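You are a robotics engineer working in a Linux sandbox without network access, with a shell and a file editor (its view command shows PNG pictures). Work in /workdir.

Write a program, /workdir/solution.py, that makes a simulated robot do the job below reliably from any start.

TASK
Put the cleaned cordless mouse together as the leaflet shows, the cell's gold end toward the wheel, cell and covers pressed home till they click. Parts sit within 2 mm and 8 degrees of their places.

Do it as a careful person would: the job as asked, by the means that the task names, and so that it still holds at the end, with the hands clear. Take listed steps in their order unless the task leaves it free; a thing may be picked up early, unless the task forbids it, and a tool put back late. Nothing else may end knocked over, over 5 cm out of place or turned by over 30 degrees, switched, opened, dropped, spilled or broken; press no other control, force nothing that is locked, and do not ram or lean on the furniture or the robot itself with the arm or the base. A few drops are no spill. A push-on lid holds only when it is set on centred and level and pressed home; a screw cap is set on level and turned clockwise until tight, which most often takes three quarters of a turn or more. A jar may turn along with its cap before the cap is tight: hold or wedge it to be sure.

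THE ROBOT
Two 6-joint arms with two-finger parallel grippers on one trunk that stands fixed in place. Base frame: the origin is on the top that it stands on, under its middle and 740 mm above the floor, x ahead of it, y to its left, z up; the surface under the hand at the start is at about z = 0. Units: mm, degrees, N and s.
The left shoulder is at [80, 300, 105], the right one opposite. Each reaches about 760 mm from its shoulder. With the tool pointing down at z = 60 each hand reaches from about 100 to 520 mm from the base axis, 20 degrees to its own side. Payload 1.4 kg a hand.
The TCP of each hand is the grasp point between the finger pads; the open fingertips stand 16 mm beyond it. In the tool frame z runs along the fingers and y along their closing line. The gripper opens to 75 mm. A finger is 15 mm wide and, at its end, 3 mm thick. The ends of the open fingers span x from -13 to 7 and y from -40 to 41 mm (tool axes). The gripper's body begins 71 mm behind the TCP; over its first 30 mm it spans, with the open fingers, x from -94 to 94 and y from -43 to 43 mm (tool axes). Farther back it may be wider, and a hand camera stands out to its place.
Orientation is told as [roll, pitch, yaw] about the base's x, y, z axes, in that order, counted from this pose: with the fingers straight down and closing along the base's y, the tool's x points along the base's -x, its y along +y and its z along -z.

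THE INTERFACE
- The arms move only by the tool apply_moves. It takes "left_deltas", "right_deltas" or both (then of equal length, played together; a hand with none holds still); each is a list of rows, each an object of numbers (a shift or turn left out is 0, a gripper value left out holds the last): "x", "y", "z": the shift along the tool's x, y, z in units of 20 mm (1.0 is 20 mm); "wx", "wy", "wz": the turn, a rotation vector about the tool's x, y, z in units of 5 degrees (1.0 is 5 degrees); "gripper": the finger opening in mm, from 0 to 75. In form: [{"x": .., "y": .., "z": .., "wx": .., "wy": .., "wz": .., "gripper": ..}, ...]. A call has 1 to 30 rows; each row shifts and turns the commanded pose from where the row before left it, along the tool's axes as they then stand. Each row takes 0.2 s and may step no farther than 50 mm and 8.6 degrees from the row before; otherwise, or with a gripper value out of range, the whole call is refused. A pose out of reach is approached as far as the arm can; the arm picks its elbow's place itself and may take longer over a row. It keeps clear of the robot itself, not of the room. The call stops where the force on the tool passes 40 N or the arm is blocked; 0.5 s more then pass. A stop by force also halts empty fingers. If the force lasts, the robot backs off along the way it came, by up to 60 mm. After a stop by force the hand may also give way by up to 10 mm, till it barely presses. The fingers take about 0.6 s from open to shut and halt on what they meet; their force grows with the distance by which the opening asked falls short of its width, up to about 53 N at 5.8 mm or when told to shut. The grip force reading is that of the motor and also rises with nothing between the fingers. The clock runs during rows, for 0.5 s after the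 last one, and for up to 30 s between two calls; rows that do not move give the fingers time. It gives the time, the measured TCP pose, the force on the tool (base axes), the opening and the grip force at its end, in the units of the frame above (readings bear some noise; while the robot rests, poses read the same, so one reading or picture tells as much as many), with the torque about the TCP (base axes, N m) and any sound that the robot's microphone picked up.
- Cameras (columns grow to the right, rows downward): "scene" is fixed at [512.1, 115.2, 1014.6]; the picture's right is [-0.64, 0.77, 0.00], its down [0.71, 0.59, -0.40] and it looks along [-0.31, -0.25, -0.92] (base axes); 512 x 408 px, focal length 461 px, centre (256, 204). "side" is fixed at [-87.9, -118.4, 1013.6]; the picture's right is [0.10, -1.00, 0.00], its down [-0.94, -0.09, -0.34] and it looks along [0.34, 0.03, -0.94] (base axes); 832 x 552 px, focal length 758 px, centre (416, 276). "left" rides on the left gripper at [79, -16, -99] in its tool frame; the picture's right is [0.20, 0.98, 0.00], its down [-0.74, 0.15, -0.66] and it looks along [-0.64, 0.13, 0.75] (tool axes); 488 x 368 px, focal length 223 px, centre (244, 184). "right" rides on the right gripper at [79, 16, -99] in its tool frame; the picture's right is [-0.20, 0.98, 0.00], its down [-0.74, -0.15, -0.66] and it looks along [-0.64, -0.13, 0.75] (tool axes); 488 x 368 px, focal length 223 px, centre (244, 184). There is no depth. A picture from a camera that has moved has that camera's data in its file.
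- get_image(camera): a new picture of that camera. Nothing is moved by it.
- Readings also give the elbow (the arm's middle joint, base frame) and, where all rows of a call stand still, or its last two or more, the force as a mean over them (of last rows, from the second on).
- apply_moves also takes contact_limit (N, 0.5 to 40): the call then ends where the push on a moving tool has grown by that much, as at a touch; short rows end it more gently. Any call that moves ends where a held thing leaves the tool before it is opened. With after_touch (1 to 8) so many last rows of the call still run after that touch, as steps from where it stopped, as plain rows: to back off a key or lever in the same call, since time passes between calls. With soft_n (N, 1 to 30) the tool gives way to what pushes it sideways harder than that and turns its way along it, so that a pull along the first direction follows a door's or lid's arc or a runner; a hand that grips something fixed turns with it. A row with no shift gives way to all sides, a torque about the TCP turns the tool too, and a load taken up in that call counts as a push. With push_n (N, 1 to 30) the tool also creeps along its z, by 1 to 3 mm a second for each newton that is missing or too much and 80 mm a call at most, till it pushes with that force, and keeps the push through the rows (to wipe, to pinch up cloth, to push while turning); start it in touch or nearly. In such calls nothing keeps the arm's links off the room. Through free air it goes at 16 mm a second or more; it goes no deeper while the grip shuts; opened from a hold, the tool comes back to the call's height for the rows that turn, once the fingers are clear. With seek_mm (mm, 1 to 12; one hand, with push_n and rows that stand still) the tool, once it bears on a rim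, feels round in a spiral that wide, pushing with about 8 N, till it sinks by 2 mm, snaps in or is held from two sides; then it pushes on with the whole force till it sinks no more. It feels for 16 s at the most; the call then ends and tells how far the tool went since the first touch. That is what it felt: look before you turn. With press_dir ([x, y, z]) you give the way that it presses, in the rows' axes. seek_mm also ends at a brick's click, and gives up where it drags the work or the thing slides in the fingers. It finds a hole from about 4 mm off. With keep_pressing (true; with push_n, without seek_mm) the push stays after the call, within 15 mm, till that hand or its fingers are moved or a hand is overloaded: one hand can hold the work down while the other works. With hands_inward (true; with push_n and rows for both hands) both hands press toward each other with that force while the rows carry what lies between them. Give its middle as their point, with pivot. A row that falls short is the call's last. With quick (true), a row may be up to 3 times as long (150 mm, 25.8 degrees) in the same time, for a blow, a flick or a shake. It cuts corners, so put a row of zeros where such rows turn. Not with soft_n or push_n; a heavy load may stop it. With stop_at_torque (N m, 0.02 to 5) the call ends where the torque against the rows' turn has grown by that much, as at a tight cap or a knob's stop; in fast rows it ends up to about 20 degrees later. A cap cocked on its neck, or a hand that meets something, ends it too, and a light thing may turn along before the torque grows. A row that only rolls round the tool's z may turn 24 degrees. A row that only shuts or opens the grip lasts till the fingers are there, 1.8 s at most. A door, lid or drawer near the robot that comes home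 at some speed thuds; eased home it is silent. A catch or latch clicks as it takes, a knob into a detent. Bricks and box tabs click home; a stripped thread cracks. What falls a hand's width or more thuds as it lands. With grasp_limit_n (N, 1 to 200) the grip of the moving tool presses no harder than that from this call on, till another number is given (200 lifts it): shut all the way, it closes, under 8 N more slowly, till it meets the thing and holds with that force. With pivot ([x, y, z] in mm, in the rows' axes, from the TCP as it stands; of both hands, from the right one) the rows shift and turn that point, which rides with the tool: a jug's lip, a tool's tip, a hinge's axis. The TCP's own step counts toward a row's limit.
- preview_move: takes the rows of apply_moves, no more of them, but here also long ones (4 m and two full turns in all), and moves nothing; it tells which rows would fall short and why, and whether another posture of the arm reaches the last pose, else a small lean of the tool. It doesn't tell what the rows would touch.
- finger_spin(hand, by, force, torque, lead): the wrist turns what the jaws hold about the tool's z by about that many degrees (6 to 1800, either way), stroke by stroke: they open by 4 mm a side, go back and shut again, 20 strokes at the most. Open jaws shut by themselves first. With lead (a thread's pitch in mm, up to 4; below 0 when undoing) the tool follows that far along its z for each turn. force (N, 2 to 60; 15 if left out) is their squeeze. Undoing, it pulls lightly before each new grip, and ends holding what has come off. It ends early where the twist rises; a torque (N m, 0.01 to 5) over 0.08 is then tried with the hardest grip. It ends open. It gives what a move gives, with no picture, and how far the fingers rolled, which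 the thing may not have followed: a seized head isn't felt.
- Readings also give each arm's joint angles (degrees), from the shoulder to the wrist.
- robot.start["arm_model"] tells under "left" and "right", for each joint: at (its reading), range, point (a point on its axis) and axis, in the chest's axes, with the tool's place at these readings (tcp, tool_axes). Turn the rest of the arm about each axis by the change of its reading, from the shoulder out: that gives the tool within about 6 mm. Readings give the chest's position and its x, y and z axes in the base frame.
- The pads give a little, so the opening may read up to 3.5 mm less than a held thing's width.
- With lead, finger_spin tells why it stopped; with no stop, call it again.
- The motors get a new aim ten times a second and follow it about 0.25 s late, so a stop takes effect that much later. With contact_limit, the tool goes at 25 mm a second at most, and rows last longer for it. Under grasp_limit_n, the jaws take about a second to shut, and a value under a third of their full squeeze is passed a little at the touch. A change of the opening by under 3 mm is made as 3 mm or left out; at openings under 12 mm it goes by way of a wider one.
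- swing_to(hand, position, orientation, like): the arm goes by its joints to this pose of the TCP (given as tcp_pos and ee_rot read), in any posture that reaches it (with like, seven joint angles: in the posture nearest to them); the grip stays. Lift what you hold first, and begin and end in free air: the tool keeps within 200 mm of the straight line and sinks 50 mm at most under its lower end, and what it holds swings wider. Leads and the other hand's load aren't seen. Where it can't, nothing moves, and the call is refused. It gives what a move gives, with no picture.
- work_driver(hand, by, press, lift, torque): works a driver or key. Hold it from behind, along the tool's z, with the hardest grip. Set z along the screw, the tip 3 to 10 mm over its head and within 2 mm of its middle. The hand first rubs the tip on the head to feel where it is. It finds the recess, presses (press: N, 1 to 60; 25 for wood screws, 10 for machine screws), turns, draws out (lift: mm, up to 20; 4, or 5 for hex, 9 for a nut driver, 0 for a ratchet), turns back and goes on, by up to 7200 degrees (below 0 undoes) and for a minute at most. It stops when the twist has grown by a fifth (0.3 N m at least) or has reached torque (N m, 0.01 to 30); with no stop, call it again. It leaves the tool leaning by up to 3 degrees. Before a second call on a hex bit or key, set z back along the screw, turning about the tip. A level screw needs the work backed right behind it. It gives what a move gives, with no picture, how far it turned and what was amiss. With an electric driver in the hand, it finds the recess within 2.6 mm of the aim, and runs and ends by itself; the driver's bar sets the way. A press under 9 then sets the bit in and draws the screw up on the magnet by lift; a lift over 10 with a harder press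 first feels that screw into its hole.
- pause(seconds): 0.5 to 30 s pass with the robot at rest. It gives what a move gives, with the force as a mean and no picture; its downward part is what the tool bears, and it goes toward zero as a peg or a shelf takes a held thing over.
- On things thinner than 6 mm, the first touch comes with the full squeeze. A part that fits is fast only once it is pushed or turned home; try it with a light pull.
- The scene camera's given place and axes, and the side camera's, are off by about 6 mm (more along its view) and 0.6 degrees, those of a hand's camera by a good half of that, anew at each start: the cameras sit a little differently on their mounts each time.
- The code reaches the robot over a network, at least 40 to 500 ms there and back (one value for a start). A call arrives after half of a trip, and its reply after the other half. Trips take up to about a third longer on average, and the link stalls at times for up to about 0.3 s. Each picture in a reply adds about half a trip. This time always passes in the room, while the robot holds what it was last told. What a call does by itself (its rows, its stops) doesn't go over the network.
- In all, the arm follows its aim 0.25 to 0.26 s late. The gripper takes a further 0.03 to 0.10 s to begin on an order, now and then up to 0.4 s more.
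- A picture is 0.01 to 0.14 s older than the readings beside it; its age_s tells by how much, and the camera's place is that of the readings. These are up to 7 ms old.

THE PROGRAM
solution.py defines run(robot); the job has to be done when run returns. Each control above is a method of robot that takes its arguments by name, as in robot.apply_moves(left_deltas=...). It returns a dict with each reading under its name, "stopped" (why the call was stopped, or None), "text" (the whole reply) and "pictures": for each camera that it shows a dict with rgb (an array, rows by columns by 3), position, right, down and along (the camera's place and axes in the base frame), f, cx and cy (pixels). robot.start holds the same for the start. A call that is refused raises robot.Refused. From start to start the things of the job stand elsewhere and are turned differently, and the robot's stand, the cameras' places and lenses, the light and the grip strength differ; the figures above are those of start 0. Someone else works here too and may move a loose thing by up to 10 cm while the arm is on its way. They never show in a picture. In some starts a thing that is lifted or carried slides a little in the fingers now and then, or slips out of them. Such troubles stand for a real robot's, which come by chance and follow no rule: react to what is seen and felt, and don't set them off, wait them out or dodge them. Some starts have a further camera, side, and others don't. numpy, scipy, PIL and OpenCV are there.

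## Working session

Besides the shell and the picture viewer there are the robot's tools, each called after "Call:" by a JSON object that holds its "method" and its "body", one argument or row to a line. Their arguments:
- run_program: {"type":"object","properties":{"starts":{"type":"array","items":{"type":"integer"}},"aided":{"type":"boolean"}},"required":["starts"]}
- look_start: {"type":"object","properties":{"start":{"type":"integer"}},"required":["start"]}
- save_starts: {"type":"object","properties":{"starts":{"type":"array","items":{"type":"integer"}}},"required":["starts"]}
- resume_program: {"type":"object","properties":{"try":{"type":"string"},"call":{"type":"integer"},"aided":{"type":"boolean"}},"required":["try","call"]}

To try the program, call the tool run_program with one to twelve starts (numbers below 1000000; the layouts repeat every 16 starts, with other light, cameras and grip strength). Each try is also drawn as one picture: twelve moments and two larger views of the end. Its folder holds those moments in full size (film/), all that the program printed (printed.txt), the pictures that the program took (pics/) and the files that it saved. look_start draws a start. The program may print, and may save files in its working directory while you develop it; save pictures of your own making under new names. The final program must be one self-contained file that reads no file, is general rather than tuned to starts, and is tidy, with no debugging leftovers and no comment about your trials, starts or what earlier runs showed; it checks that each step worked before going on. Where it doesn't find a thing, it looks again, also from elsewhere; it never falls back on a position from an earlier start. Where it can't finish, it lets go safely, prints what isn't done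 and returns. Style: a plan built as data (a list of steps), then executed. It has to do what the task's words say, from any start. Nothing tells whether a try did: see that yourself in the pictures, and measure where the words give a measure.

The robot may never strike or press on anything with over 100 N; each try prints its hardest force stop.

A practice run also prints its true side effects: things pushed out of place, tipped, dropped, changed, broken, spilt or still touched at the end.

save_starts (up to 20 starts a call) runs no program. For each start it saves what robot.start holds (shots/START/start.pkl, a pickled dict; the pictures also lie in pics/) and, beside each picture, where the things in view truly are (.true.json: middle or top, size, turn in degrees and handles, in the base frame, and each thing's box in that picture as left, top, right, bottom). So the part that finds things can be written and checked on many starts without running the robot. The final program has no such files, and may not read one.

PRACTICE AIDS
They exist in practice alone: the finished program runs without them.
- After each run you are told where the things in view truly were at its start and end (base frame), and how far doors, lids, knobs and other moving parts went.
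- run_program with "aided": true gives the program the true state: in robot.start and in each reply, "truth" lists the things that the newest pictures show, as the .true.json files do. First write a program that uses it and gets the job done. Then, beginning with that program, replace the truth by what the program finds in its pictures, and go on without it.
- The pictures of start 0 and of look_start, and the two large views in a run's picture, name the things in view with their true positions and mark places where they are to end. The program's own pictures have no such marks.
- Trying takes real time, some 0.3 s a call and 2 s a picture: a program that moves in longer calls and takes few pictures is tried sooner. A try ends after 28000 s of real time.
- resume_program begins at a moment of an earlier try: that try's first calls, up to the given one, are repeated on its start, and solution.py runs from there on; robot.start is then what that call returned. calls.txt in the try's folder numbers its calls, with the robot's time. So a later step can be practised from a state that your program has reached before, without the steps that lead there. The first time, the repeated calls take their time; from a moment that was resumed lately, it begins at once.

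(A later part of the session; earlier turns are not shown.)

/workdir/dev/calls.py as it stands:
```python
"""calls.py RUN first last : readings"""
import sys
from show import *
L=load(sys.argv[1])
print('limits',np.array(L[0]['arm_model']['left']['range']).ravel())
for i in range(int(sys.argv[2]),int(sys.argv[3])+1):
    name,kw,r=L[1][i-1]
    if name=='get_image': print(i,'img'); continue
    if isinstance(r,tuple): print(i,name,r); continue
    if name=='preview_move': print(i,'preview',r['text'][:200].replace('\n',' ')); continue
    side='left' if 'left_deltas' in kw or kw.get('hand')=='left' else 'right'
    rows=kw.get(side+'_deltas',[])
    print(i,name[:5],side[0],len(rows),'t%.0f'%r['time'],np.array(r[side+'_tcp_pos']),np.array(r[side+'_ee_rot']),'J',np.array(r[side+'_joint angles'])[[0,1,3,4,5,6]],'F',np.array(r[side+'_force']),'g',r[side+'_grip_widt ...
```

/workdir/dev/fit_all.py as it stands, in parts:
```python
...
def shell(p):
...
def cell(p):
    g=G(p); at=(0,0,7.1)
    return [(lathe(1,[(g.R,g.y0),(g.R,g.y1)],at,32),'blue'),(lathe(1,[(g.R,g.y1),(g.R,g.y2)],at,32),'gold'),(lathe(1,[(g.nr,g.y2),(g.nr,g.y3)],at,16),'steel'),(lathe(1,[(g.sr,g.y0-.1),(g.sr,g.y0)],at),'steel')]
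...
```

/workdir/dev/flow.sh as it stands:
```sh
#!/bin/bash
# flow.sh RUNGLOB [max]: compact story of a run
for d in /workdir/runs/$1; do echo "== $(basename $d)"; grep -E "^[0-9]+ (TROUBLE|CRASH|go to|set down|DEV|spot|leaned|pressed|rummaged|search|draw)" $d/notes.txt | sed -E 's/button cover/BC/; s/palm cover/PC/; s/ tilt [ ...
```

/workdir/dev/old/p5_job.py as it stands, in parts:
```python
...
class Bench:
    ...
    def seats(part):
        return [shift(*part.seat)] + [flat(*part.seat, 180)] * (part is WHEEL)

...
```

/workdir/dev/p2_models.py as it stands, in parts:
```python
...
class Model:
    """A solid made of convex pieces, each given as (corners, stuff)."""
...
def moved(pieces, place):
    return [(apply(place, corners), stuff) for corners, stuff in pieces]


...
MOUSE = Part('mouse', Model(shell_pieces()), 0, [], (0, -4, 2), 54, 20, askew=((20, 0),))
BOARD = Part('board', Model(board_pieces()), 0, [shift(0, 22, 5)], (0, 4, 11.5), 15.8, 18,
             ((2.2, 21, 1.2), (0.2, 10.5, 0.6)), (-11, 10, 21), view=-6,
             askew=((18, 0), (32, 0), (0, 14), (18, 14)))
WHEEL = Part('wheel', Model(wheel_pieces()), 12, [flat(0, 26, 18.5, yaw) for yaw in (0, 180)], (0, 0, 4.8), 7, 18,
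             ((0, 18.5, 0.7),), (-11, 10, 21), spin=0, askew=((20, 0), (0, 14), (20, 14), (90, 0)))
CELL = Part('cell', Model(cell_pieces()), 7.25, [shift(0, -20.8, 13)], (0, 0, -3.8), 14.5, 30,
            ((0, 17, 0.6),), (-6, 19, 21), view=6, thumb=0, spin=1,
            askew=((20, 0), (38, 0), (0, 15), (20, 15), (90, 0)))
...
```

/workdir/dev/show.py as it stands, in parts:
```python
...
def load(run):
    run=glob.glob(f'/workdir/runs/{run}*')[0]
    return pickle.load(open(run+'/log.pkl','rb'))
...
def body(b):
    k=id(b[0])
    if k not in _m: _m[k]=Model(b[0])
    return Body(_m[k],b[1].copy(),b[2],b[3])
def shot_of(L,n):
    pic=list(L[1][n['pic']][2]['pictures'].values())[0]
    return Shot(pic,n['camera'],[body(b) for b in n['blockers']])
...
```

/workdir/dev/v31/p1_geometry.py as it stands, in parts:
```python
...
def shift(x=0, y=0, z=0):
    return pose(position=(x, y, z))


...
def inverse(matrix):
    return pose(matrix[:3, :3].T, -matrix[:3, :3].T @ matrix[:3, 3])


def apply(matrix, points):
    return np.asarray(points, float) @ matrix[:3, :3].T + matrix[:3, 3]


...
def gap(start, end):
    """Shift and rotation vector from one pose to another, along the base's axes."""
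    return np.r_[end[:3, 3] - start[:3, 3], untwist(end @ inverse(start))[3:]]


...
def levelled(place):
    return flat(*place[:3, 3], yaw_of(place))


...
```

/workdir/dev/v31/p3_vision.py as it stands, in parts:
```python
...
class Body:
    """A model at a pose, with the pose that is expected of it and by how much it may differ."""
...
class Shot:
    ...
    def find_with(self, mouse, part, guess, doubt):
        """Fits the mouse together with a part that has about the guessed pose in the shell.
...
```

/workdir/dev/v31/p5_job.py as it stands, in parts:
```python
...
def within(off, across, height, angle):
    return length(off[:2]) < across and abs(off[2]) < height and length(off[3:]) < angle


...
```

View /workdir/runs/032_start144/film.png

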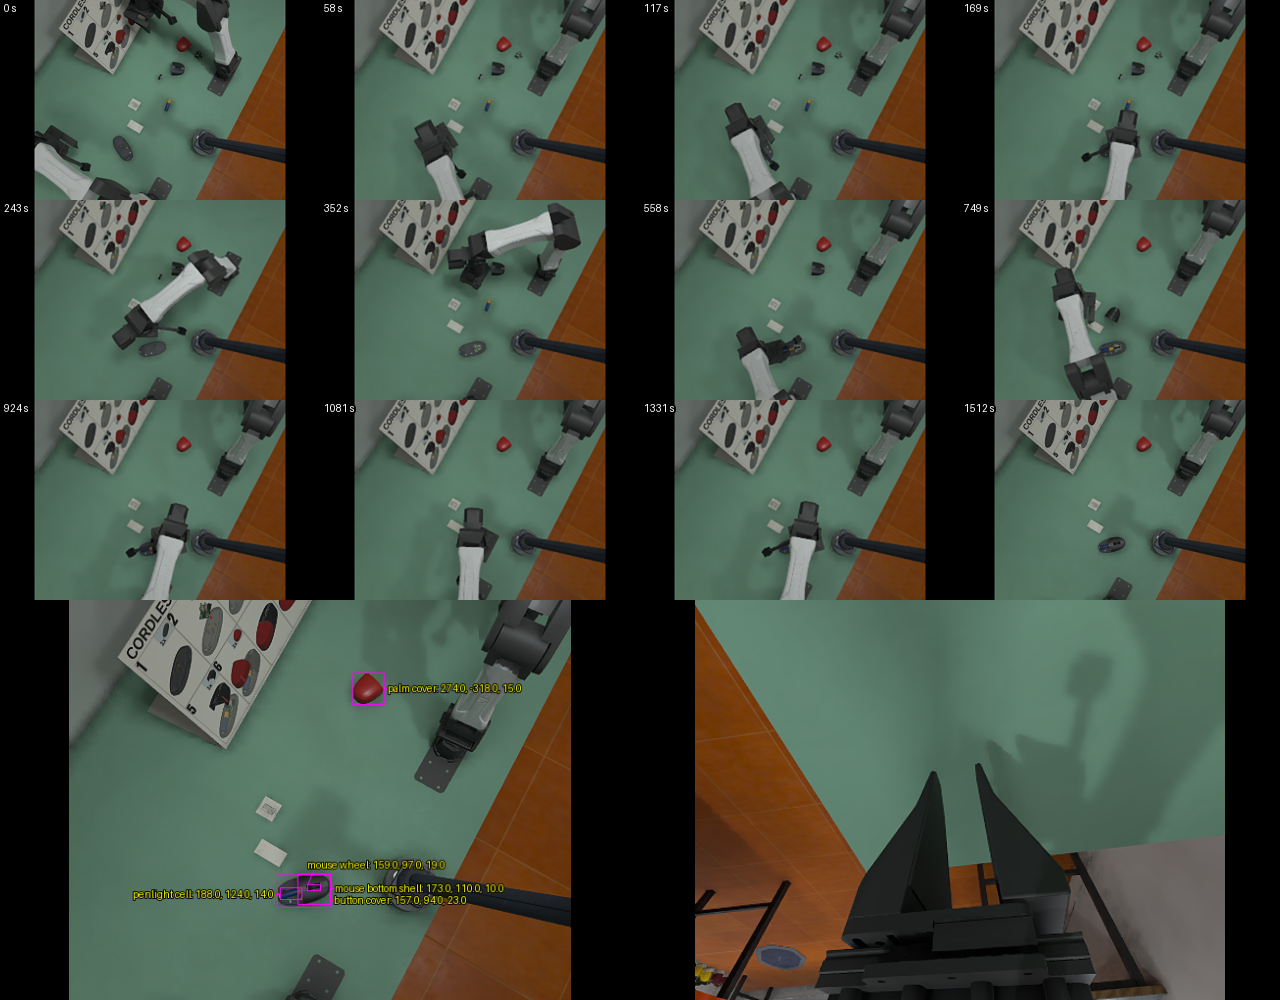

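```bash
cd /workdir/dev; export OMP_NUM_THREADS=1; cat show.py | head -50; sed -n 78,100p ../runs/032_start144/notes.txt | cut -c1-200
```

```text
"""show.py RUN call,call,... [size] [out] [cols] [raw]"""
import sys
from dv import *
def load(run):
    run=glob.glob(f'/workdir/runs/{run}*')[0]
    return pickle.load(open(run+'/log.pkl','rb'))
_m={}
def body(b):
    k=id(b[0])
    if k not in _m: _m[k]=Model(b[0])
    return Body(_m[k],b[1].copy(),b[2],b[3])
def shot_of(L,n):
    pic=list(L[1][n['pic']][2]['pictures'].values())[0]
    return Shot(pic,n['camera'],[body(b) for b in n['blockers']])
if __name__=='__main__':
    L=load(sys.argv[1]); calls=[int(x) for x in sys.argv[2].split(',')]
    size=float(sys.argv[3]) if len(sys.argv)>3 else 150; out=int(sys.argv[4]) if len(sys.argv)>4 else 400; cols=int(sys.argv[5]) if len(sys.argv)>5 else 3
    raw=len(sys.argv)>6
    ims=[]
    for n in L[2]:
        if n['call'] in calls and 'pic' in n:
            s=shot_of(L,n); bs=[body(b) for b in n['bodies']]
            if not bs: ims.append(cv2.resize(s.rgb.astype(np.uint8),(out,int(out*.75)))); continue
            at=apply(bs[-1].pose,bs[-1].model.points.mean(0))
            if raw: ims.append(draw(s,[],size,out,at=at,text=n['text'][:50]))
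            ims.append(draw(s,bs,size,out,at=at,text=n['text'][:50]))
    montage(ims,cols,'/workdir/w/a.png')
129 near [-0.1 0.9 -4.5 -0.2 0.1 0.9]
129 near [-0.1 0.9 -19.7 -0.2 0.1 0.9]
133 track wheel 0.74 0.65 [-0.5 1.0 -0.7 0.0 0.1 -0.2]
133 near [-0.1 1.0 -0.8 -0.3 -0.0 -0.0]
134 gripped 7.00 [2.3 -0.9 -0.0]
136 feel 0.80 0.69 [0.1 1.0 -0.1 0.0 -0.6 -0.0]
139 spot mouse 21 0.84 0.88 <164.1 125.3 10.0 yaw 133.9 tilt 1.7>
140 feel 0.72 0.47 [0.0 -0.3 0.1 -0.0 -0.4 0.1]
140 station 18.50 [-10.8 -21.3 -29.7 0.3 2.3 -1.2]
147 watch (0.86 0.73) [0.3 -0.1 -0.1 -0.0 -0.4 0.1] [-0.2 -0.0 0.1 0.0 0.4 -0.3]
147 station 18.50 [0.1 -0.1 -0.2 0.8 0.3 -0.2]
150 watch (0.91 0.50) [0.0 -0.7 -0.6 -0.1 -0.4 -0.2] [0.1 -0.1 0.1 0.0 -0.2 0.4]
150 down [0.4 1.5 1.0 0.3 0.9 0.7]
153 examine wheel (0.72 0.74) ([0.5 1.5 1.3 -2.2 0.6 -179.8] [0.5 1.5 1.3 0.4 1.4 0.2]) 0.88 0.66
153 bring cell 44.60 0.00
159 go to cell left -1 0 0 0 44.60
160 spot cell 7 0.71 0.66 <208.0 -45.7 -1.1 yaw -169.0 tilt 0.0>
161 near [7.7 11.0 -51.9 1.1 0.5 -0.2]
163 track cell 0.60 0.66 [-0.1 1.6 2.8 0.3 0.0 1.0]
163 near [-0.5 -3.0 6.5 -0.3 -0.4 0.9]
165 track cell 0.64 0.73 [1.2 -0.5 0.5 0.4 0.0 0.0]
165 near [-1.4 0.8 -0.4 0.0 -0.1 0.5]
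165 near [-1.4 0.8 -19.4 0.0 -0.1 0.5]
```

```bash
cd /workdir/dev; export OMP_NUM_THREADS=1; python3 show.py 032_start144 147,150,153,175,179,207,216,220,259,270,317 130 320 4 raw
```

```text
(no output)
```

View /workdir/w/a.png

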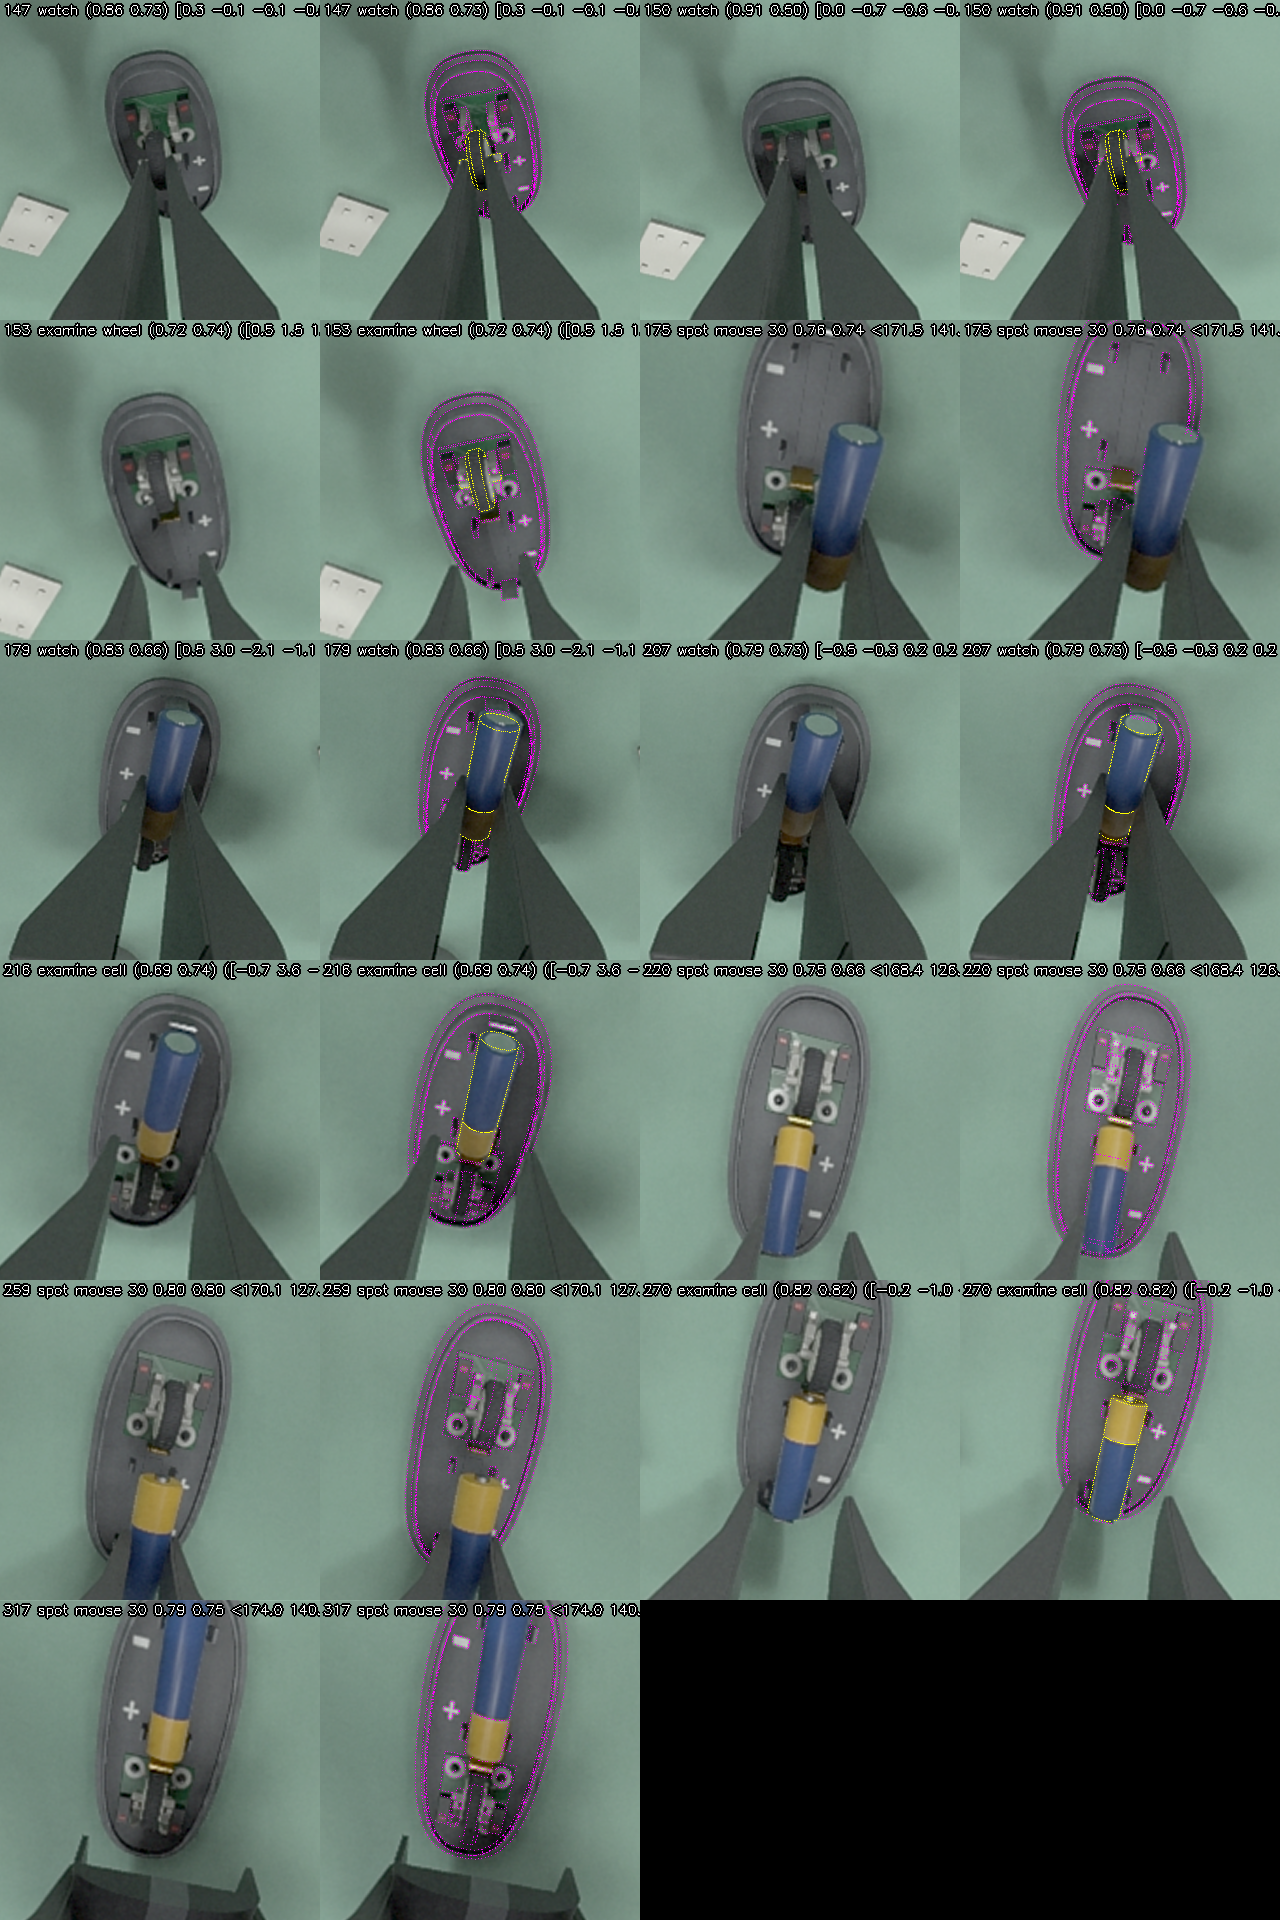

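```bash
cd /workdir/dev; export OMP_NUM_THREADS=1; python3 show.py 032_start144 118,153,175,176,179,187,192,207 60 400 4 raw
```

```text
(no output)
```

View /workdir/w/a.png

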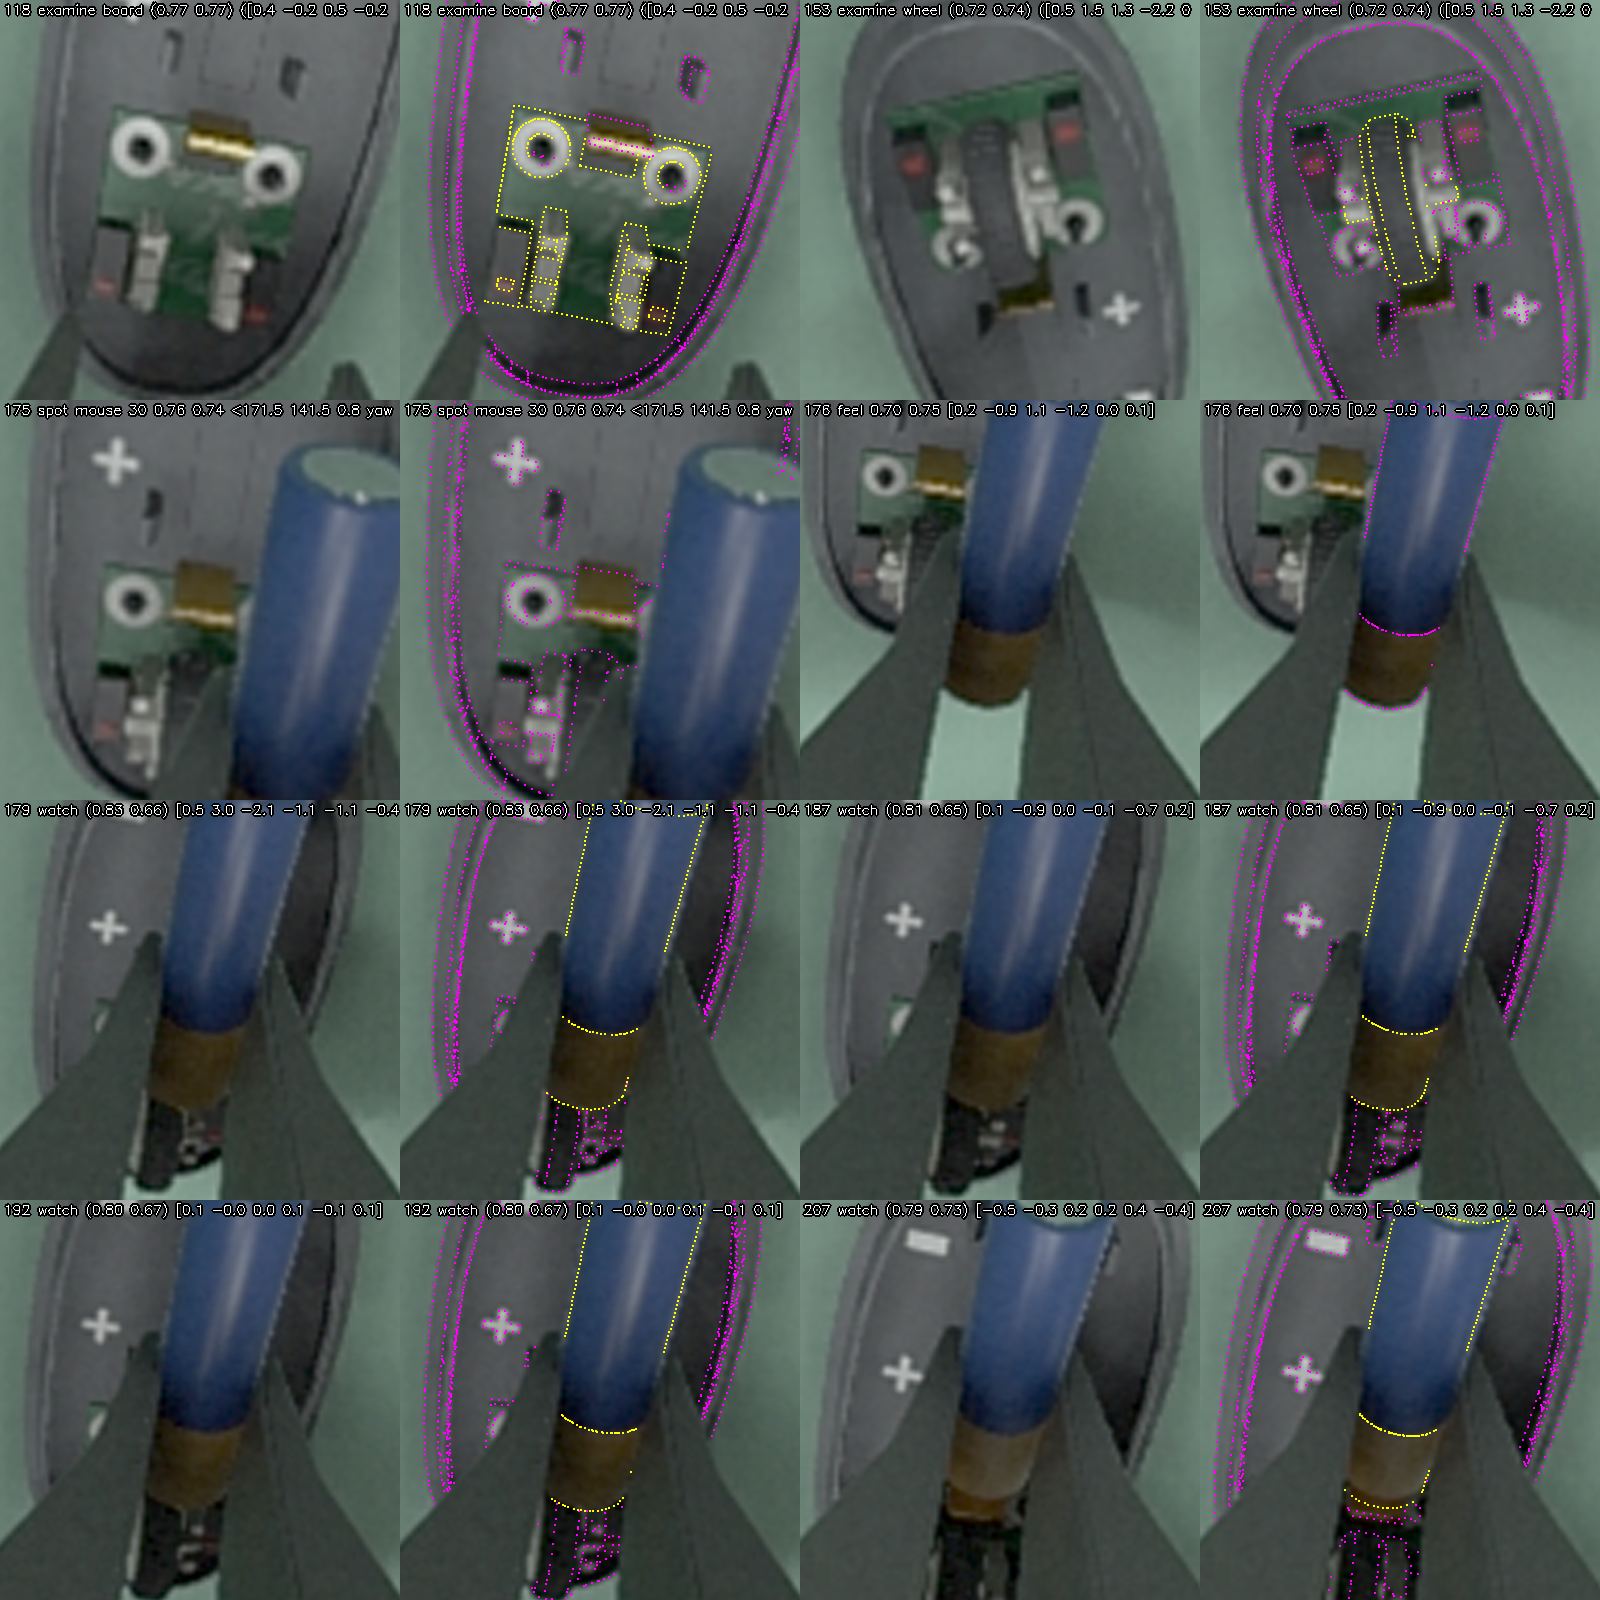

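```bash
cd /workdir/dev; export OMP_NUM_THREADS=1; python3 calls.py 032_start144 200 218; python3 show.py 032_start144 204,207,216,220 100 400 4 raw
```

```text
limits [-148.  173.  -88.  118.    0.    0.    2.  175.  -88.   88.    2.  178. -118.  118.]
200 img
201 apply l 4 t502 [180.4 151.1  44.7] [  -2.6    1.8 -134.7] J [ 64.3  -9.7 132.4  60.4  90.8 -70.4] F [0.7 0.3 0.1] g 13.0   
202 apply l 4 t503 [181.5 150.2  43.8] [  -6.     3.4 -134.3] J [ 64.3  -5.4 129.7  62.6  91.1 -69.7] F [-1.   1.7 -0.7] g 13.0   
203 apply l 4 t505 [180.3 150.8  43.5] [  -6.1    3.3 -133.3] J [ 64.3  -5.5 129.7  62.6  90.9 -68.8] F [ 0.4 -0.5 -0.7] g 13.0   
204 img
205 apply l 14 t510 [181.8 151.4  28.2] [  -6.     3.5 -133.2] J [ 63.9  -4.  132.2  58.6  91.1 -69. ] F [-1.5 -1.9  4.6] g 13.2   
206 apply l 2 t511 [181.6 151.6  28.3] [  -6.     3.4 -133.2] J [ 63.9  -4.1 132.3  58.7  91.  -69. ] F [-1.2  0.2  2.5] g 13.2   
207 img
208 preview every row is in reach
209 apply l 9 t516 [179.7 149.8  26.2] [  -6.3    2.7 -133.1] J [ 64.   -3.7 132.2  58.3  90.2 -69. ] F [-1.6  0.  11.7] g 13.5   
210 apply l 5 t518 [180.7 149.7  26.7] [  -6.1    2.8 -133.1] J [ 63.9  -3.8 132.3  58.2  90.4 -69. ] F [-1.2 -1.4  3.5] g 13.2   
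211 preview every row is in reach
212 apply l 9 t521 [179.3 149.7  25.9] [  -6.5    2.5 -133.1] J [ 63.9  -3.6 132.2  58.3  90.1 -69. ] F [-1.1  0.2 21.5] g 13.2   
213 apply l 5 t523 [180.9 149.4  26.4] [  -6.1    2.6 -133. ] J [ 63.8  -3.8 132.2  58.2  90.3 -69. ] F [-2.1 -0.5  4.9] g 13.2   
214 apply l 4 t525 [181.6 150.2  26.7] [  -6.1    2.8 -132.8] J [ 63.6  -3.8 132.2  58.2  90.4 -69. ] F [-0.4  0.   0.5] g 27.1   
215 apply l 11 t528 [181.8 151.3  67.9] [  -6.1    2.7 -132.8] J [ 63.4  -7.3 125.4  68.6  90.4 -69.2] F [-0.2  0.7 -1.9] g 27.1   
216 img
217 preview every row is in reach
218 apply l 30 t540 [158.6 168.5  84.1] [-6.1 17.3 -1. ] J [ 31.4  -5.5 124.6  72.9  76.   29.8] F [ 1.3 -1.3  1.5] g 27.1   
```

View /workdir/w/a.png

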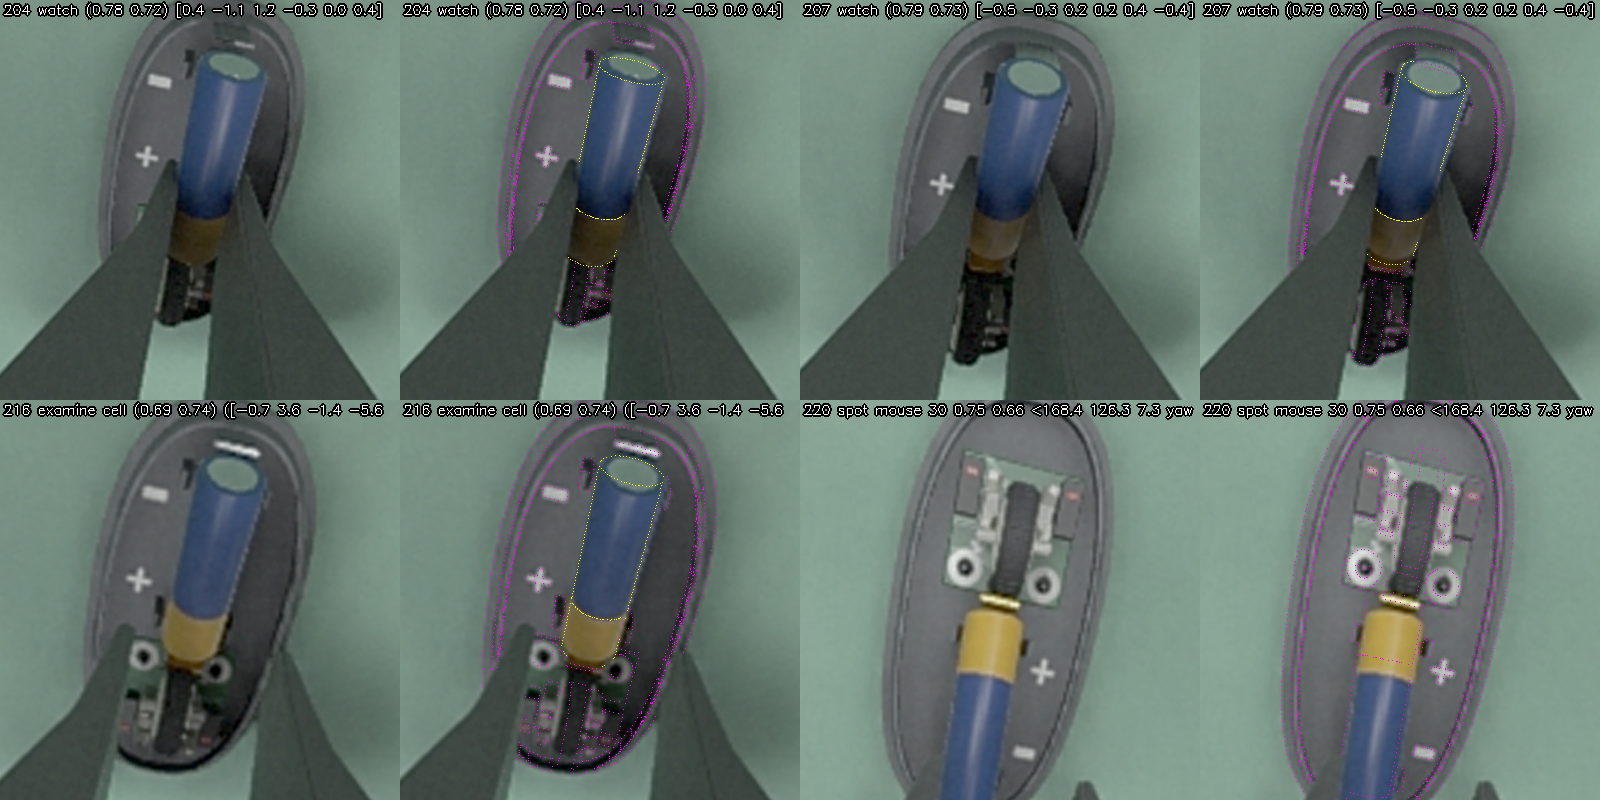

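```bash
cd /workdir/dev; export OMP_NUM_THREADS=1; cat dv.py | head -30; cat ed.py; cat > t_review.py <<'EOF'
import sys
from show import *
OFFS=[(0,0),(-4,3),(4,3),(-7,0),(7,0)]
for d in sorted(sum((glob.glob('/workdir/runs/'+g) for g in sys.argv[1:]),[])):
    try: L=pickle.load(open(d+'/log.pkl','rb'))
    except Exception: continue
    for n in L[2]:
        if n['kind']=='examine' and ' cell ' in n['text'][:20]:
            s=shot_of(L,n); shell,cell=[body(b) for b in n['bodies']]
            lie=inverse(shell.pose)@cell.pose
            m=Model(MOUSE.model.pieces+moved(BOARD.model.pieces,BOARD.seats[0])+moved(CELL.model.pieces,CELL.seats[0]))
            out=[]
            for y,z in OFFS:
                (sc,b,_),sh=s.find_with(Body(m,levelled(shell.pose)),WHEEL,shift(0,y,z)@WHEEL.seats[0],1)
                out.append((sc,gap(WHEEL.seats[0],inverse(sh.pose)@b.pose)))
            k=int(np.argmax([o[0] for o in out]))
            side=int(np.sign(apply(inverse(shell.pose),s.camera[:3,3])[1]))
            print(d[-12:],n['call'],side,' '.join('%.2f'%o[0] for o in out),k,out[k][1].round(1),'' if within(out[k][1],2,3.1,5) else 'NOT',flush=True)
EOF
(python3 t_review.py '032_*' > /tmp/r1.txt &  python3 t_review.py '030_*' '029_*' > /tmp/r2.txt; wait); cat /tmp/r1.txt /tmp/r2.txt
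```

```text
"""dev helpers"""
import pickle,glob,json,time
exec(''.join(open(f'/workdir/dev/{n}.py').read() for n in('p1_geometry','p2_models','p3_vision')))
np.set_printoptions(precision=2,suppress=True,linewidth=220)
TN={'bottom shell':'mouse bottom shell','mouse':'mouse bottom shell','board':'mouse board','wheel':'mouse wheel','cell':'penlight cell','button cover':'button cover','palm cover':'palm cover'}
def truth(n):
    T={}
    for f in glob.glob(f'/workdir/shots/{n}/pics/*.true.json'):
        d=json.load(open(f)); d=d if isinstance(d,list) else d.get('things',d)
        for t in d:
            if t['centre'][1]<440: T[t['name']]=t
    return T
def draw(shot,bodies,size=None,out=400,at=None,g=0.6,text=''):
    X=apply(inverse(shot.camera),apply(bodies[0].pose,bodies[0].model.points.mean(0)) if at is None else at)
    size=size or np.ptp(bodies[0].model.points,axis=0).max()*1.7
    c=shot.pixels(X); k=out/(size*shot.focal/X[2]); M=np.array([[k,0,out/2-k*c[0]],[0,k,out/2-k*c[1]]])
    im=cv2.warpAffine((255*(shot.rgb/255)**g).astype(np.uint8),M,(out,out),flags=cv2.INTER_CUBIC)
    for b,col in zip(bodies,[(255,0,255),(255,255,0),(0,255,255)]*3):
        for p in np.round(shot.edges(b,list(bodies)+shot.blockers,True)[1]*k+M[:,2]).astype(int):
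            if 0<=p[0]<out-1 and 0<=p[1]<out-1: im[p[1]:p[1]+1+(k>4),p[0]:p[0]+1+(k>4)]=col
    cv2.putText(im,text,(3,14),0,.45,(0,0,0),3); cv2.putText(im,text,(3,14),0,.45,(255,255,255),1)
    return im
from mont import montage
def sub(path, old, new, count=1):
    s = open(path).read()
    assert s.count(old) == count, (path, old, s.count(old))
    open(path, 'w').write(s.replace(old, new))
def between(path, start, end, new):
    s = open(path).read()
    assert s.count(start) == 1, (start, s.count(start))
    i = s.index(start); j = s.index(end, i + 1)
    open(path, 'w').write(s[:i] + new + s[j:])
G, M, V, A, J = 'p1_geometry.py', 'p2_models.py', 'p3_vision.py', 'p4_arm.py', 'p5_job.py'Traceback (most recent call last):
  File "/workdir/dev/t_review.py", line 18, in <module>
    print(d[-12:],n['call'],side,' '.join('%.2f'%o[0] for o in out),k,out[k][1].round(1),'' if within(out[k][1],2,3.1,5) else 'NOT',flush=True)
                                                                                               ^^^^^^
NameError: name 'within' is not defined
Traceback (most recent call last):
  File "/workdir/dev/t_review.py", line 18, in <module>
    print(d[-12:],n['call'],side,' '.join('%.2f'%o[0] for o in out),k,out[k][1].round(1),'' if within(out[k][1],2,3.1,5) else 'NOT',flush=True)
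                                                                                               ^^^^^^
NameError: name 'within' is not defined
```

```bash
cd /workdir/dev; export OMP_NUM_THREADS=1; sed -i 's/^OFFS=/def within(off,a,h,g): return length(off[:2])<a and abs(off[2])<h and length(off[3:])<g\nOFFS=/' t_review.py
(python3 t_review.py '032_*' > /tmp/r1.txt &  python3 t_review.py '030_*' '029_*' > /tmp/r2.txt; wait); cat /tmp/r1.txt /tmp/r2.txt
```

```text
032_start144 216 -1 0.64 0.66 0.54 0.75 0.56 3 [ 0.5 -6.2  0.7  0.1  2.2  0.6] NOT
032_start144 270 1 0.69 0.67 0.60 0.82 0.49 3 [ 0.5 -6.8  0.3 -0.2 -0.1 -0.2] NOT
032_start145 145 -1 0.63 0.56 0.63 0.64 0.59 3 [ 0.9 -7.1 -0.4 -0.   1.8  1.7] NOT
032_start146 300 -1 0.60 0.54 0.51 0.57 0.54 0 [-0.1  0.3  0.3 -0.4  0.4 -0.6] 
032_start147 144 1 0.81 0.72 0.64 0.67 0.57 0 [0.3 0.3 0.7 0.4 0.7 0. ] 
032_start148 131 -1 0.69 0.67 0.53 0.64 0.52 0 [-0.1  0.1  0.5 -0.   0.8  1.3] 
032_start150 145 -1 0.72 0.62 0.61 0.58 0.58 0 [ 0.8 -0.1  0.2  0.   1.2 -1. ] 
032_start151 177 -1 0.51 0.49 0.52 0.63 0.47 3 [-0.7 -6.2 -0.2 -0.8 -2.2 -1.3] NOT
032_start152 150 1 0.82 0.75 0.64 0.64 0.59 0 [ 0.5 -0.5  0.1  0.1 -1.5 -0.2] 
032_start154 164 1 0.82 0.74 0.65 0.62 0.58 0 [ 1.  -0.   0.3 -0.5  0.9  0.3] 
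032_start155 154 -1 0.47 0.47 0.46 0.46 0.47 4 [-0.2  6.4 -0.1 -0.2 -0.8 -1.4] NOT
032_start156 303 -1 0.66 0.58 0.59 0.56 0.57 0 [ 0.2 -0.3 -0.3 -0.3 -2.2 -0.3] 
032_start157 150 -1 0.64 0.50 0.56 0.55 0.54 0 [0.2 0.1 0.3 0.4 0.8 2. ] 
030_start128 198 1 0.77 0.65 0.63 0.62 0.59 0 [-0.9  1.1  0.5 -0.2  0.2 -0. ] 
030_start129 136 -1 0.61 0.57 0.65 0.56 0.62 2 [-0.1  4.5  2.7  0.3 -0.6 -1. ] NOT
030_start131 189 1 0.79 0.72 0.62 0.65 0.57 0 [ 0.8  0.3 -0.2 -0.1  0.5 -0.3] 
030_start132 151 1 0.77 0.69 0.62 0.52 0.59 0 [-0.2  0.1  0.   0.1  1.8  1. ] 
030_start133 170 1 0.79 0.67 0.67 0.64 0.56 0 [ 0.1 -0.1  0.1 -0.5 -1.2  0.5] 
030_start136 144 1 0.84 0.76 0.66 0.65 0.59 0 [-0.1  0.3  0.5  0.3 -0.7 -1.3] 
030_start139 135 -1 0.63 0.49 0.55 0.48 0.54 0 [ 1.3  0.5  0.9 -0.2  1.7  2.1] 
030_start140 168 -1 0.70 0.66 0.64 0.56 0.58 0 [-0.4 -0.2 -0.3 -0.3  1.8 -0.1] 
030_start141 202 1 0.84 0.71 0.60 0.65 0.54 0 [ 0.6 -0.3  0.3 -0.4 -1.4  0.8] 
030_start142 141 1 0.79 0.57 0.69 0.52 0.60 0 [-0.4  0.8  0.3  0.4  0.5  1.3] 
030_start143 238 1 0.84 0.69 0.66 0.63 0.58 0 [ 1.2  0.4  0.4 -0.  -0.7 -0.9] 
```

```bash
cd /workdir/dev; export OMP_NUM_THREADS=1; sed -e "s/' cell ' in/' board ' in/" -e 's/+moved(CELL.model.pieces,CELL.seats\[0\])//' t_review.py > t_review2.py
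(python3 t_review2.py '032_*' > /tmp/r1.txt &  python3 t_review2.py '030_*' > /tmp/r2.txt; wait); cat /tmp/r1.txt /tmp/r2.txt | cut -c1-55
```

```text
032_start144 118 -1 0.00 0.00 0.00 0.00 0.00 0 [-0.  -0
032_start145 71 -1 0.00 0.00 0.00 0.00 0.00 0 [-0.1  0.
032_start146 103 1 0.00 0.00 0.00 0.00 0.00 0 [ 0.2  0.
032_start146 174 -1 0.00 0.00 0.00 0.00 0.00 0 [ 0.9 -0
032_start147 66 -1 0.00 0.00 0.00 0.00 0.00 0 [-0.1 -0.
032_start148 67 1 0.00 0.00 0.00 0.00 0.00 0 [ 0.3 -0.2
032_start150 56 1 0.00 0.00 0.00 0.00 0.00 0 [-0.2 -0.2
032_start151 108 -1 0.00 0.00 0.00 0.00 0.00 0 [-0.6  0
032_start152 79 1 0.00 0.00 0.00 0.00 0.00 0 [-0.3 -0.4
032_start154 63 -1 0.00 0.00 0.00 0.00 0.00 0 [-0.2 -0.
032_start155 79 -1 0.00 0.00 0.00 0.00 0.00 0 [ 0.4 -0.
032_start156 66 -1 0.00 0.00 0.00 0.00 0.00 0 [ 0.8 -0.
032_start157 64 -1 0.00 0.00 0.00 0.00 0.00 0 [-0.2 -0.
030_start128 127 -1 0.00 0.00 0.00 0.00 0.00 0 [-0.3 -0
030_start129 66 -1 0.00 0.00 0.00 0.00 0.00 0 [ 0.5  0.
030_start131 106 -1 0.00 0.00 0.00 0.00 0.00 0 [-0.1 -0
030_start132 70 1 0.00 0.00 0.00 0.00 0.00 0 [ 0.8  0.3
030_start133 70 -1 0.00 0.00 0.00 0.00 0.00 0 [ 0.6 -0.
030_start136 71 -1 0.00 0.00 0.00 0.00 0.00 0 [ 0.  -0.
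030_start138 61 1 0.00 0.00 0.00 0.00 0.00 0 [-0.4  0.6
030_start139 67 -1 0.00 0.00 0.00 0.00 0.00 0 [-0.5 -0.
030_start140 61 -1 0.00 0.00 0.00 0.00 0.00 0 [ 0.4  0.
030_start141 78 -1 0.00 0.00 0.00 0.00 0.00 0 [-1.1 -0.
030_start142 74 -1 0.00 0.00 0.00 0.00 0.00 0 [-0.  -0.
030_start143 141 -1 0.00 0.00 0.00 0.00 0.00 0 [-0.8 -0
```

```bash
cd /workdir/dev; for s in 146 156 157 152 150; do ./flow.sh "032_start$s" 90; done; grep -c TROUBLE ../runs/032_*/notes.txt
```

```text
== 032_start146
9 mouse R -1 0 0 0 0|10 see18 87 <351 -159 0 -44>|21 set down mouse <210 -60 0 -60> -0|25 !! the mouse slipped|33 board L -1 10 0 0 5|34 see16 86 <158 11 1 -106>|48 !! the board slipped|56 board R -1 0 0 0 15|57 see16 83 <172 5 2 -104>|73 see18 83 <211 -63 3 -59>|92 !! the board slipped|101 mouse L 1 19 0 0 7|102 rummaged board- 0 0 0 [-0 23 8 -17 0 -0]|106 board L 1 10 0 0 9|107 see24 83 <204 -62 5 -60>|119 draw out 1 21 0|121 !! the board has slid in the fingers|130 !! the board slipped|137 board L -1 0 0 0 25|138 see16 82 <216 70 5 139>|155 see18 85 <196 -71 7 -60>|178 wheel L -1 10 0 0 3|179 see12 88 <188 171 12 -168>|191 see21 86 <203 -61 2 -60>|214 cell L 1 0 0 15 35|215 see7 81 <42 -89 11 8>|227 set down cell <190 20 7 -60> -0|239 cell L -1 19 0 0 12|240 see7 86 <191 28 1 -59>|256 !! the cell has slid in the fingers|262 set down cell <170 20 7 -57> 20|273 cell L -1 10 0 0 31|274 see7 84 <168 15 8 -57>|285 see30 83 <199 -62 3 -60>|297 9+|306 BC R -1 0 0 0 2|307 see29 85 <312 -257 -1 -167>|316 !! the BC has slid in the fingers|322 set down BC <290 -200 0 -166> -14|333 BC R -1 -10 0 0 28|334 see29 79 <288 -202 -2 -166>|350 see30 80 <209 -62 1 -60>|373 9+|379 PC R -1 0 -22 0 27|380 see29 83 <172 -339 -0 -120>|396 set down PC <170 40 0 60> -0|411 PC L 1 0 0 0 4|412 see29 84 <156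 38 -0 64>|424 see34 73 <203 -69 5 -61>|461 9-|464 17+|
== 032_start156
9 mouse L -1 0 0 0 2|10 see18 85 <154 38 2 -128>|21 set down mouse <210 20 0 -90> 0|32 board L -1 10 0 0 9|33 see16 88 <188 156 3 -170>|44 see18 85 <210 16 6 -90>|70 wheel L 1 0 0 0 13|71 see12 84 <248 146 9 -57>|83 see21 85 <209 17 2 -90>|100 cell L -1 10 20 15 38|101 see7 88 <160 266 7 -97>|117 !! the cell slipped|125 cell R -1 -27 90 0 115|126 see7 76 <380 -109 15 162>|152 !! the cell has slid in the fingers|157 !! the cell slipped|164 cell R 1 10 0 15 41|165 see7 80 <373 -119 8 158>|179 !! the grip on the cell failed|181 cell R 1 0 0 15 38|182 see7 77 <381 -124 12 159>|205 !! the cell slipped|213 cell L 1 -10 -20 15 58|214 see7 75 <389 -123 8 157>|239 set down cell <210 -60 7 90> -4|255 cell R -1 19 0 0 24|256 see7 71 <186 -56 16 90>|276 see30 84 <197 24 5 -91>|300 9+|310 BC L -1 0 0 0 2|311 see29 80 <330 115 -4 155>|325 see30 84 <209 19 3 -90>|373 9+|383 PC R 1 0 0 0 28|384 see29 78 <35 -95 4 -156>|397 see34 76 <184 23 9 -94>|414 9-|417 17+|
== 032_start157
9 mouse L 1 0 0 0 0|10 see18 77 <244 -53 5 -26>|22 set down mouse <210 -20 0 90> 0|37 board R -1 10 0 0 5|38 see16 85 <341 -132 3 45>|49 see18 79 <206 12 7 92>|71 wheel L 1 10 0 0 5|72 see12 86 <343 98 18 159>|85 see21 82 <208 -18 6 90>|100 cell L -1 19 0 0 18|101 see7 85 <212 324 4 -57>|115 see30 78 <203 -19 6 90>|144 9-|147 17-|153 cell L 1 0 0 0 0|155 see30 79 <211 -18 7 90>|166 pressed+|208 BC L 1 -34 -22 8 708|209 see29 75 <117 -196 16 -8>|210 !! no hand reaches the BC|217 mouse R 1 19 0 0 6|218 rummaged BC- 0 0 0 [1 27 -7 1 -5 -0]|226 mouse L -1 19 0 0 6|227 rummaged BC- 0 0 0 [-0 26 3 -4 1 2]|285 !! no hand reaches the BC|289 mouse R 1 19 0 0 6|290 rummaged BC- 0 0 0 [1 26 -5 10 -6 0]|298 mouse L -1 19 0 0 6|299 rummaged BC- 0 0 0 [-0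 26 4 -3 6 -4]|357 !! no hand reaches the BC|361 search BC 0 <117 -177 -0 -10>|367 BC R -1 27 -22 0 57|368 see29 84 <121 -173 -2 -6>|380 set down BC <310 60 0 -120> 26|395 BC L -1 0 0 0 16|396 see29 89 <309 45 1 -122>|409 see30 77 <205 -22 6 90>|430 9+|440 PC R 1 0 0 0 19|441 see29 79 <354 -206 2 -119>|447 PC R -1 0 0 0 6|448 see29 90 <351 -214 0 -121>|460 set down PC <310 60 0 60> 0|472 PC R 1 0 0 0 1|473 see29 85 <313 57 2 60>|485 see34 77 <212 3 3 92>|513 9-|516 17+|
== 032_start152
9 mouse R 1 0 0 0 0|10 see18 83 <198 -41 2 170>|24 set down mouse <210 0 0 90> 0|39 board L 1 -10 0 0 46|40 see16 89 <458 180 -2 123>|53 see18 80 <212 -2 0 90>|86 wheel R -1 10 0 0 6|87 see12 73 <321 65 18 78>|99 see21 80 <210 -2 4 90>|119 cell L 1 10 0 0 21|120 see7 80 <373 162 3 12>|131 see30 84 <212 -5 3 91>|147 9+|153 BC L -1 10 0 0 55|154 see29 87 <165 216 1 -111>|163 !! the BC has slid in the fingers|168 !! the BC slipped|176 BC L -1 19 0 0 23|177 see28 82 <161 209 1 -115>|188 set down BC <210 120 0 -60> 19|200 BC L 1 40 0 0 16|201 see28 82 <214 125 -4 -60>|214 set down BC <230 80 0 0> [-0 -11 7] -40|231 BC R -1 -34 0 0 88|232 see54 83 <223 81 6 -0>|249 set down BC <190 -100 0 90> [5 -0 3] 40|267 BC L -1 0 0 0 19|268 see29 75 <197 -100 -3 88>|281 see30 79 <216 -1 -1 91>|292 9+|303 PC R 1 0 0 0 2|304 see29 85 <307 -148 -2 134>|319 see34 78 <212 1 2 90>|339 9-|342 17+|
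== 032_start150
9 board L 1 0 0 0 43|10 see16 81 <113 82 2 -6>|23 see18 84 <370 162 -0 8>|59 wheel L -1 10 0 0 11|60 see12 75 <266 -123 19 87>|80 see21 81 <369 163 2 7>|101 cell L 1 10 0 0 15|102 see7 76 <285 67 9 -70>|105 !! the cell was lost from view|112 cell L -1 19 0 0 24|113 see7 90 <211 17 8 -70>|125 see30 76 <370 161 3 7>|139 9-|142 17-|148 cell L 1 0 0 0 5|150 see30 82 <368 156 0 8>|156 pressed+|161 BC L -1 0 0 0 29|162 see29 81 <121 -110 3 94>|179 see30 81 <369 158 1 9>|191 9+|200 PC R -1 0 0 0 0|201 see29 81 <287 -216 -1 -50>|215 set down PC <230 0 0 30> -0|230 PC L 1 0 0 0 7|231 see29 80 <221 -6 -0 30>|243 see34 75 <371 157 -0 9>|261 9-|264 17-|269 PC L 1 0 0 0 0|271 see34 84 <372 156 2 8>|286 pressed+|
../runs/032_start144/notes.txt:11
../runs/032_start145/notes.txt:0
../runs/032_start146/notes.txt:7
../runs/032_start147/notes.txt:1
../runs/032_start148/notes.txt:0
../runs/032_start150/notes.txt:1
../runs/032_start151/notes.txt:0
../runs/032_start152/notes.txt:2
../runs/032_start154/notes.txt:0
../runs/032_start155/notes.txt:3
../runs/032_start156/notes.txt:5
../runs/032_start157/notes.txt:3
```

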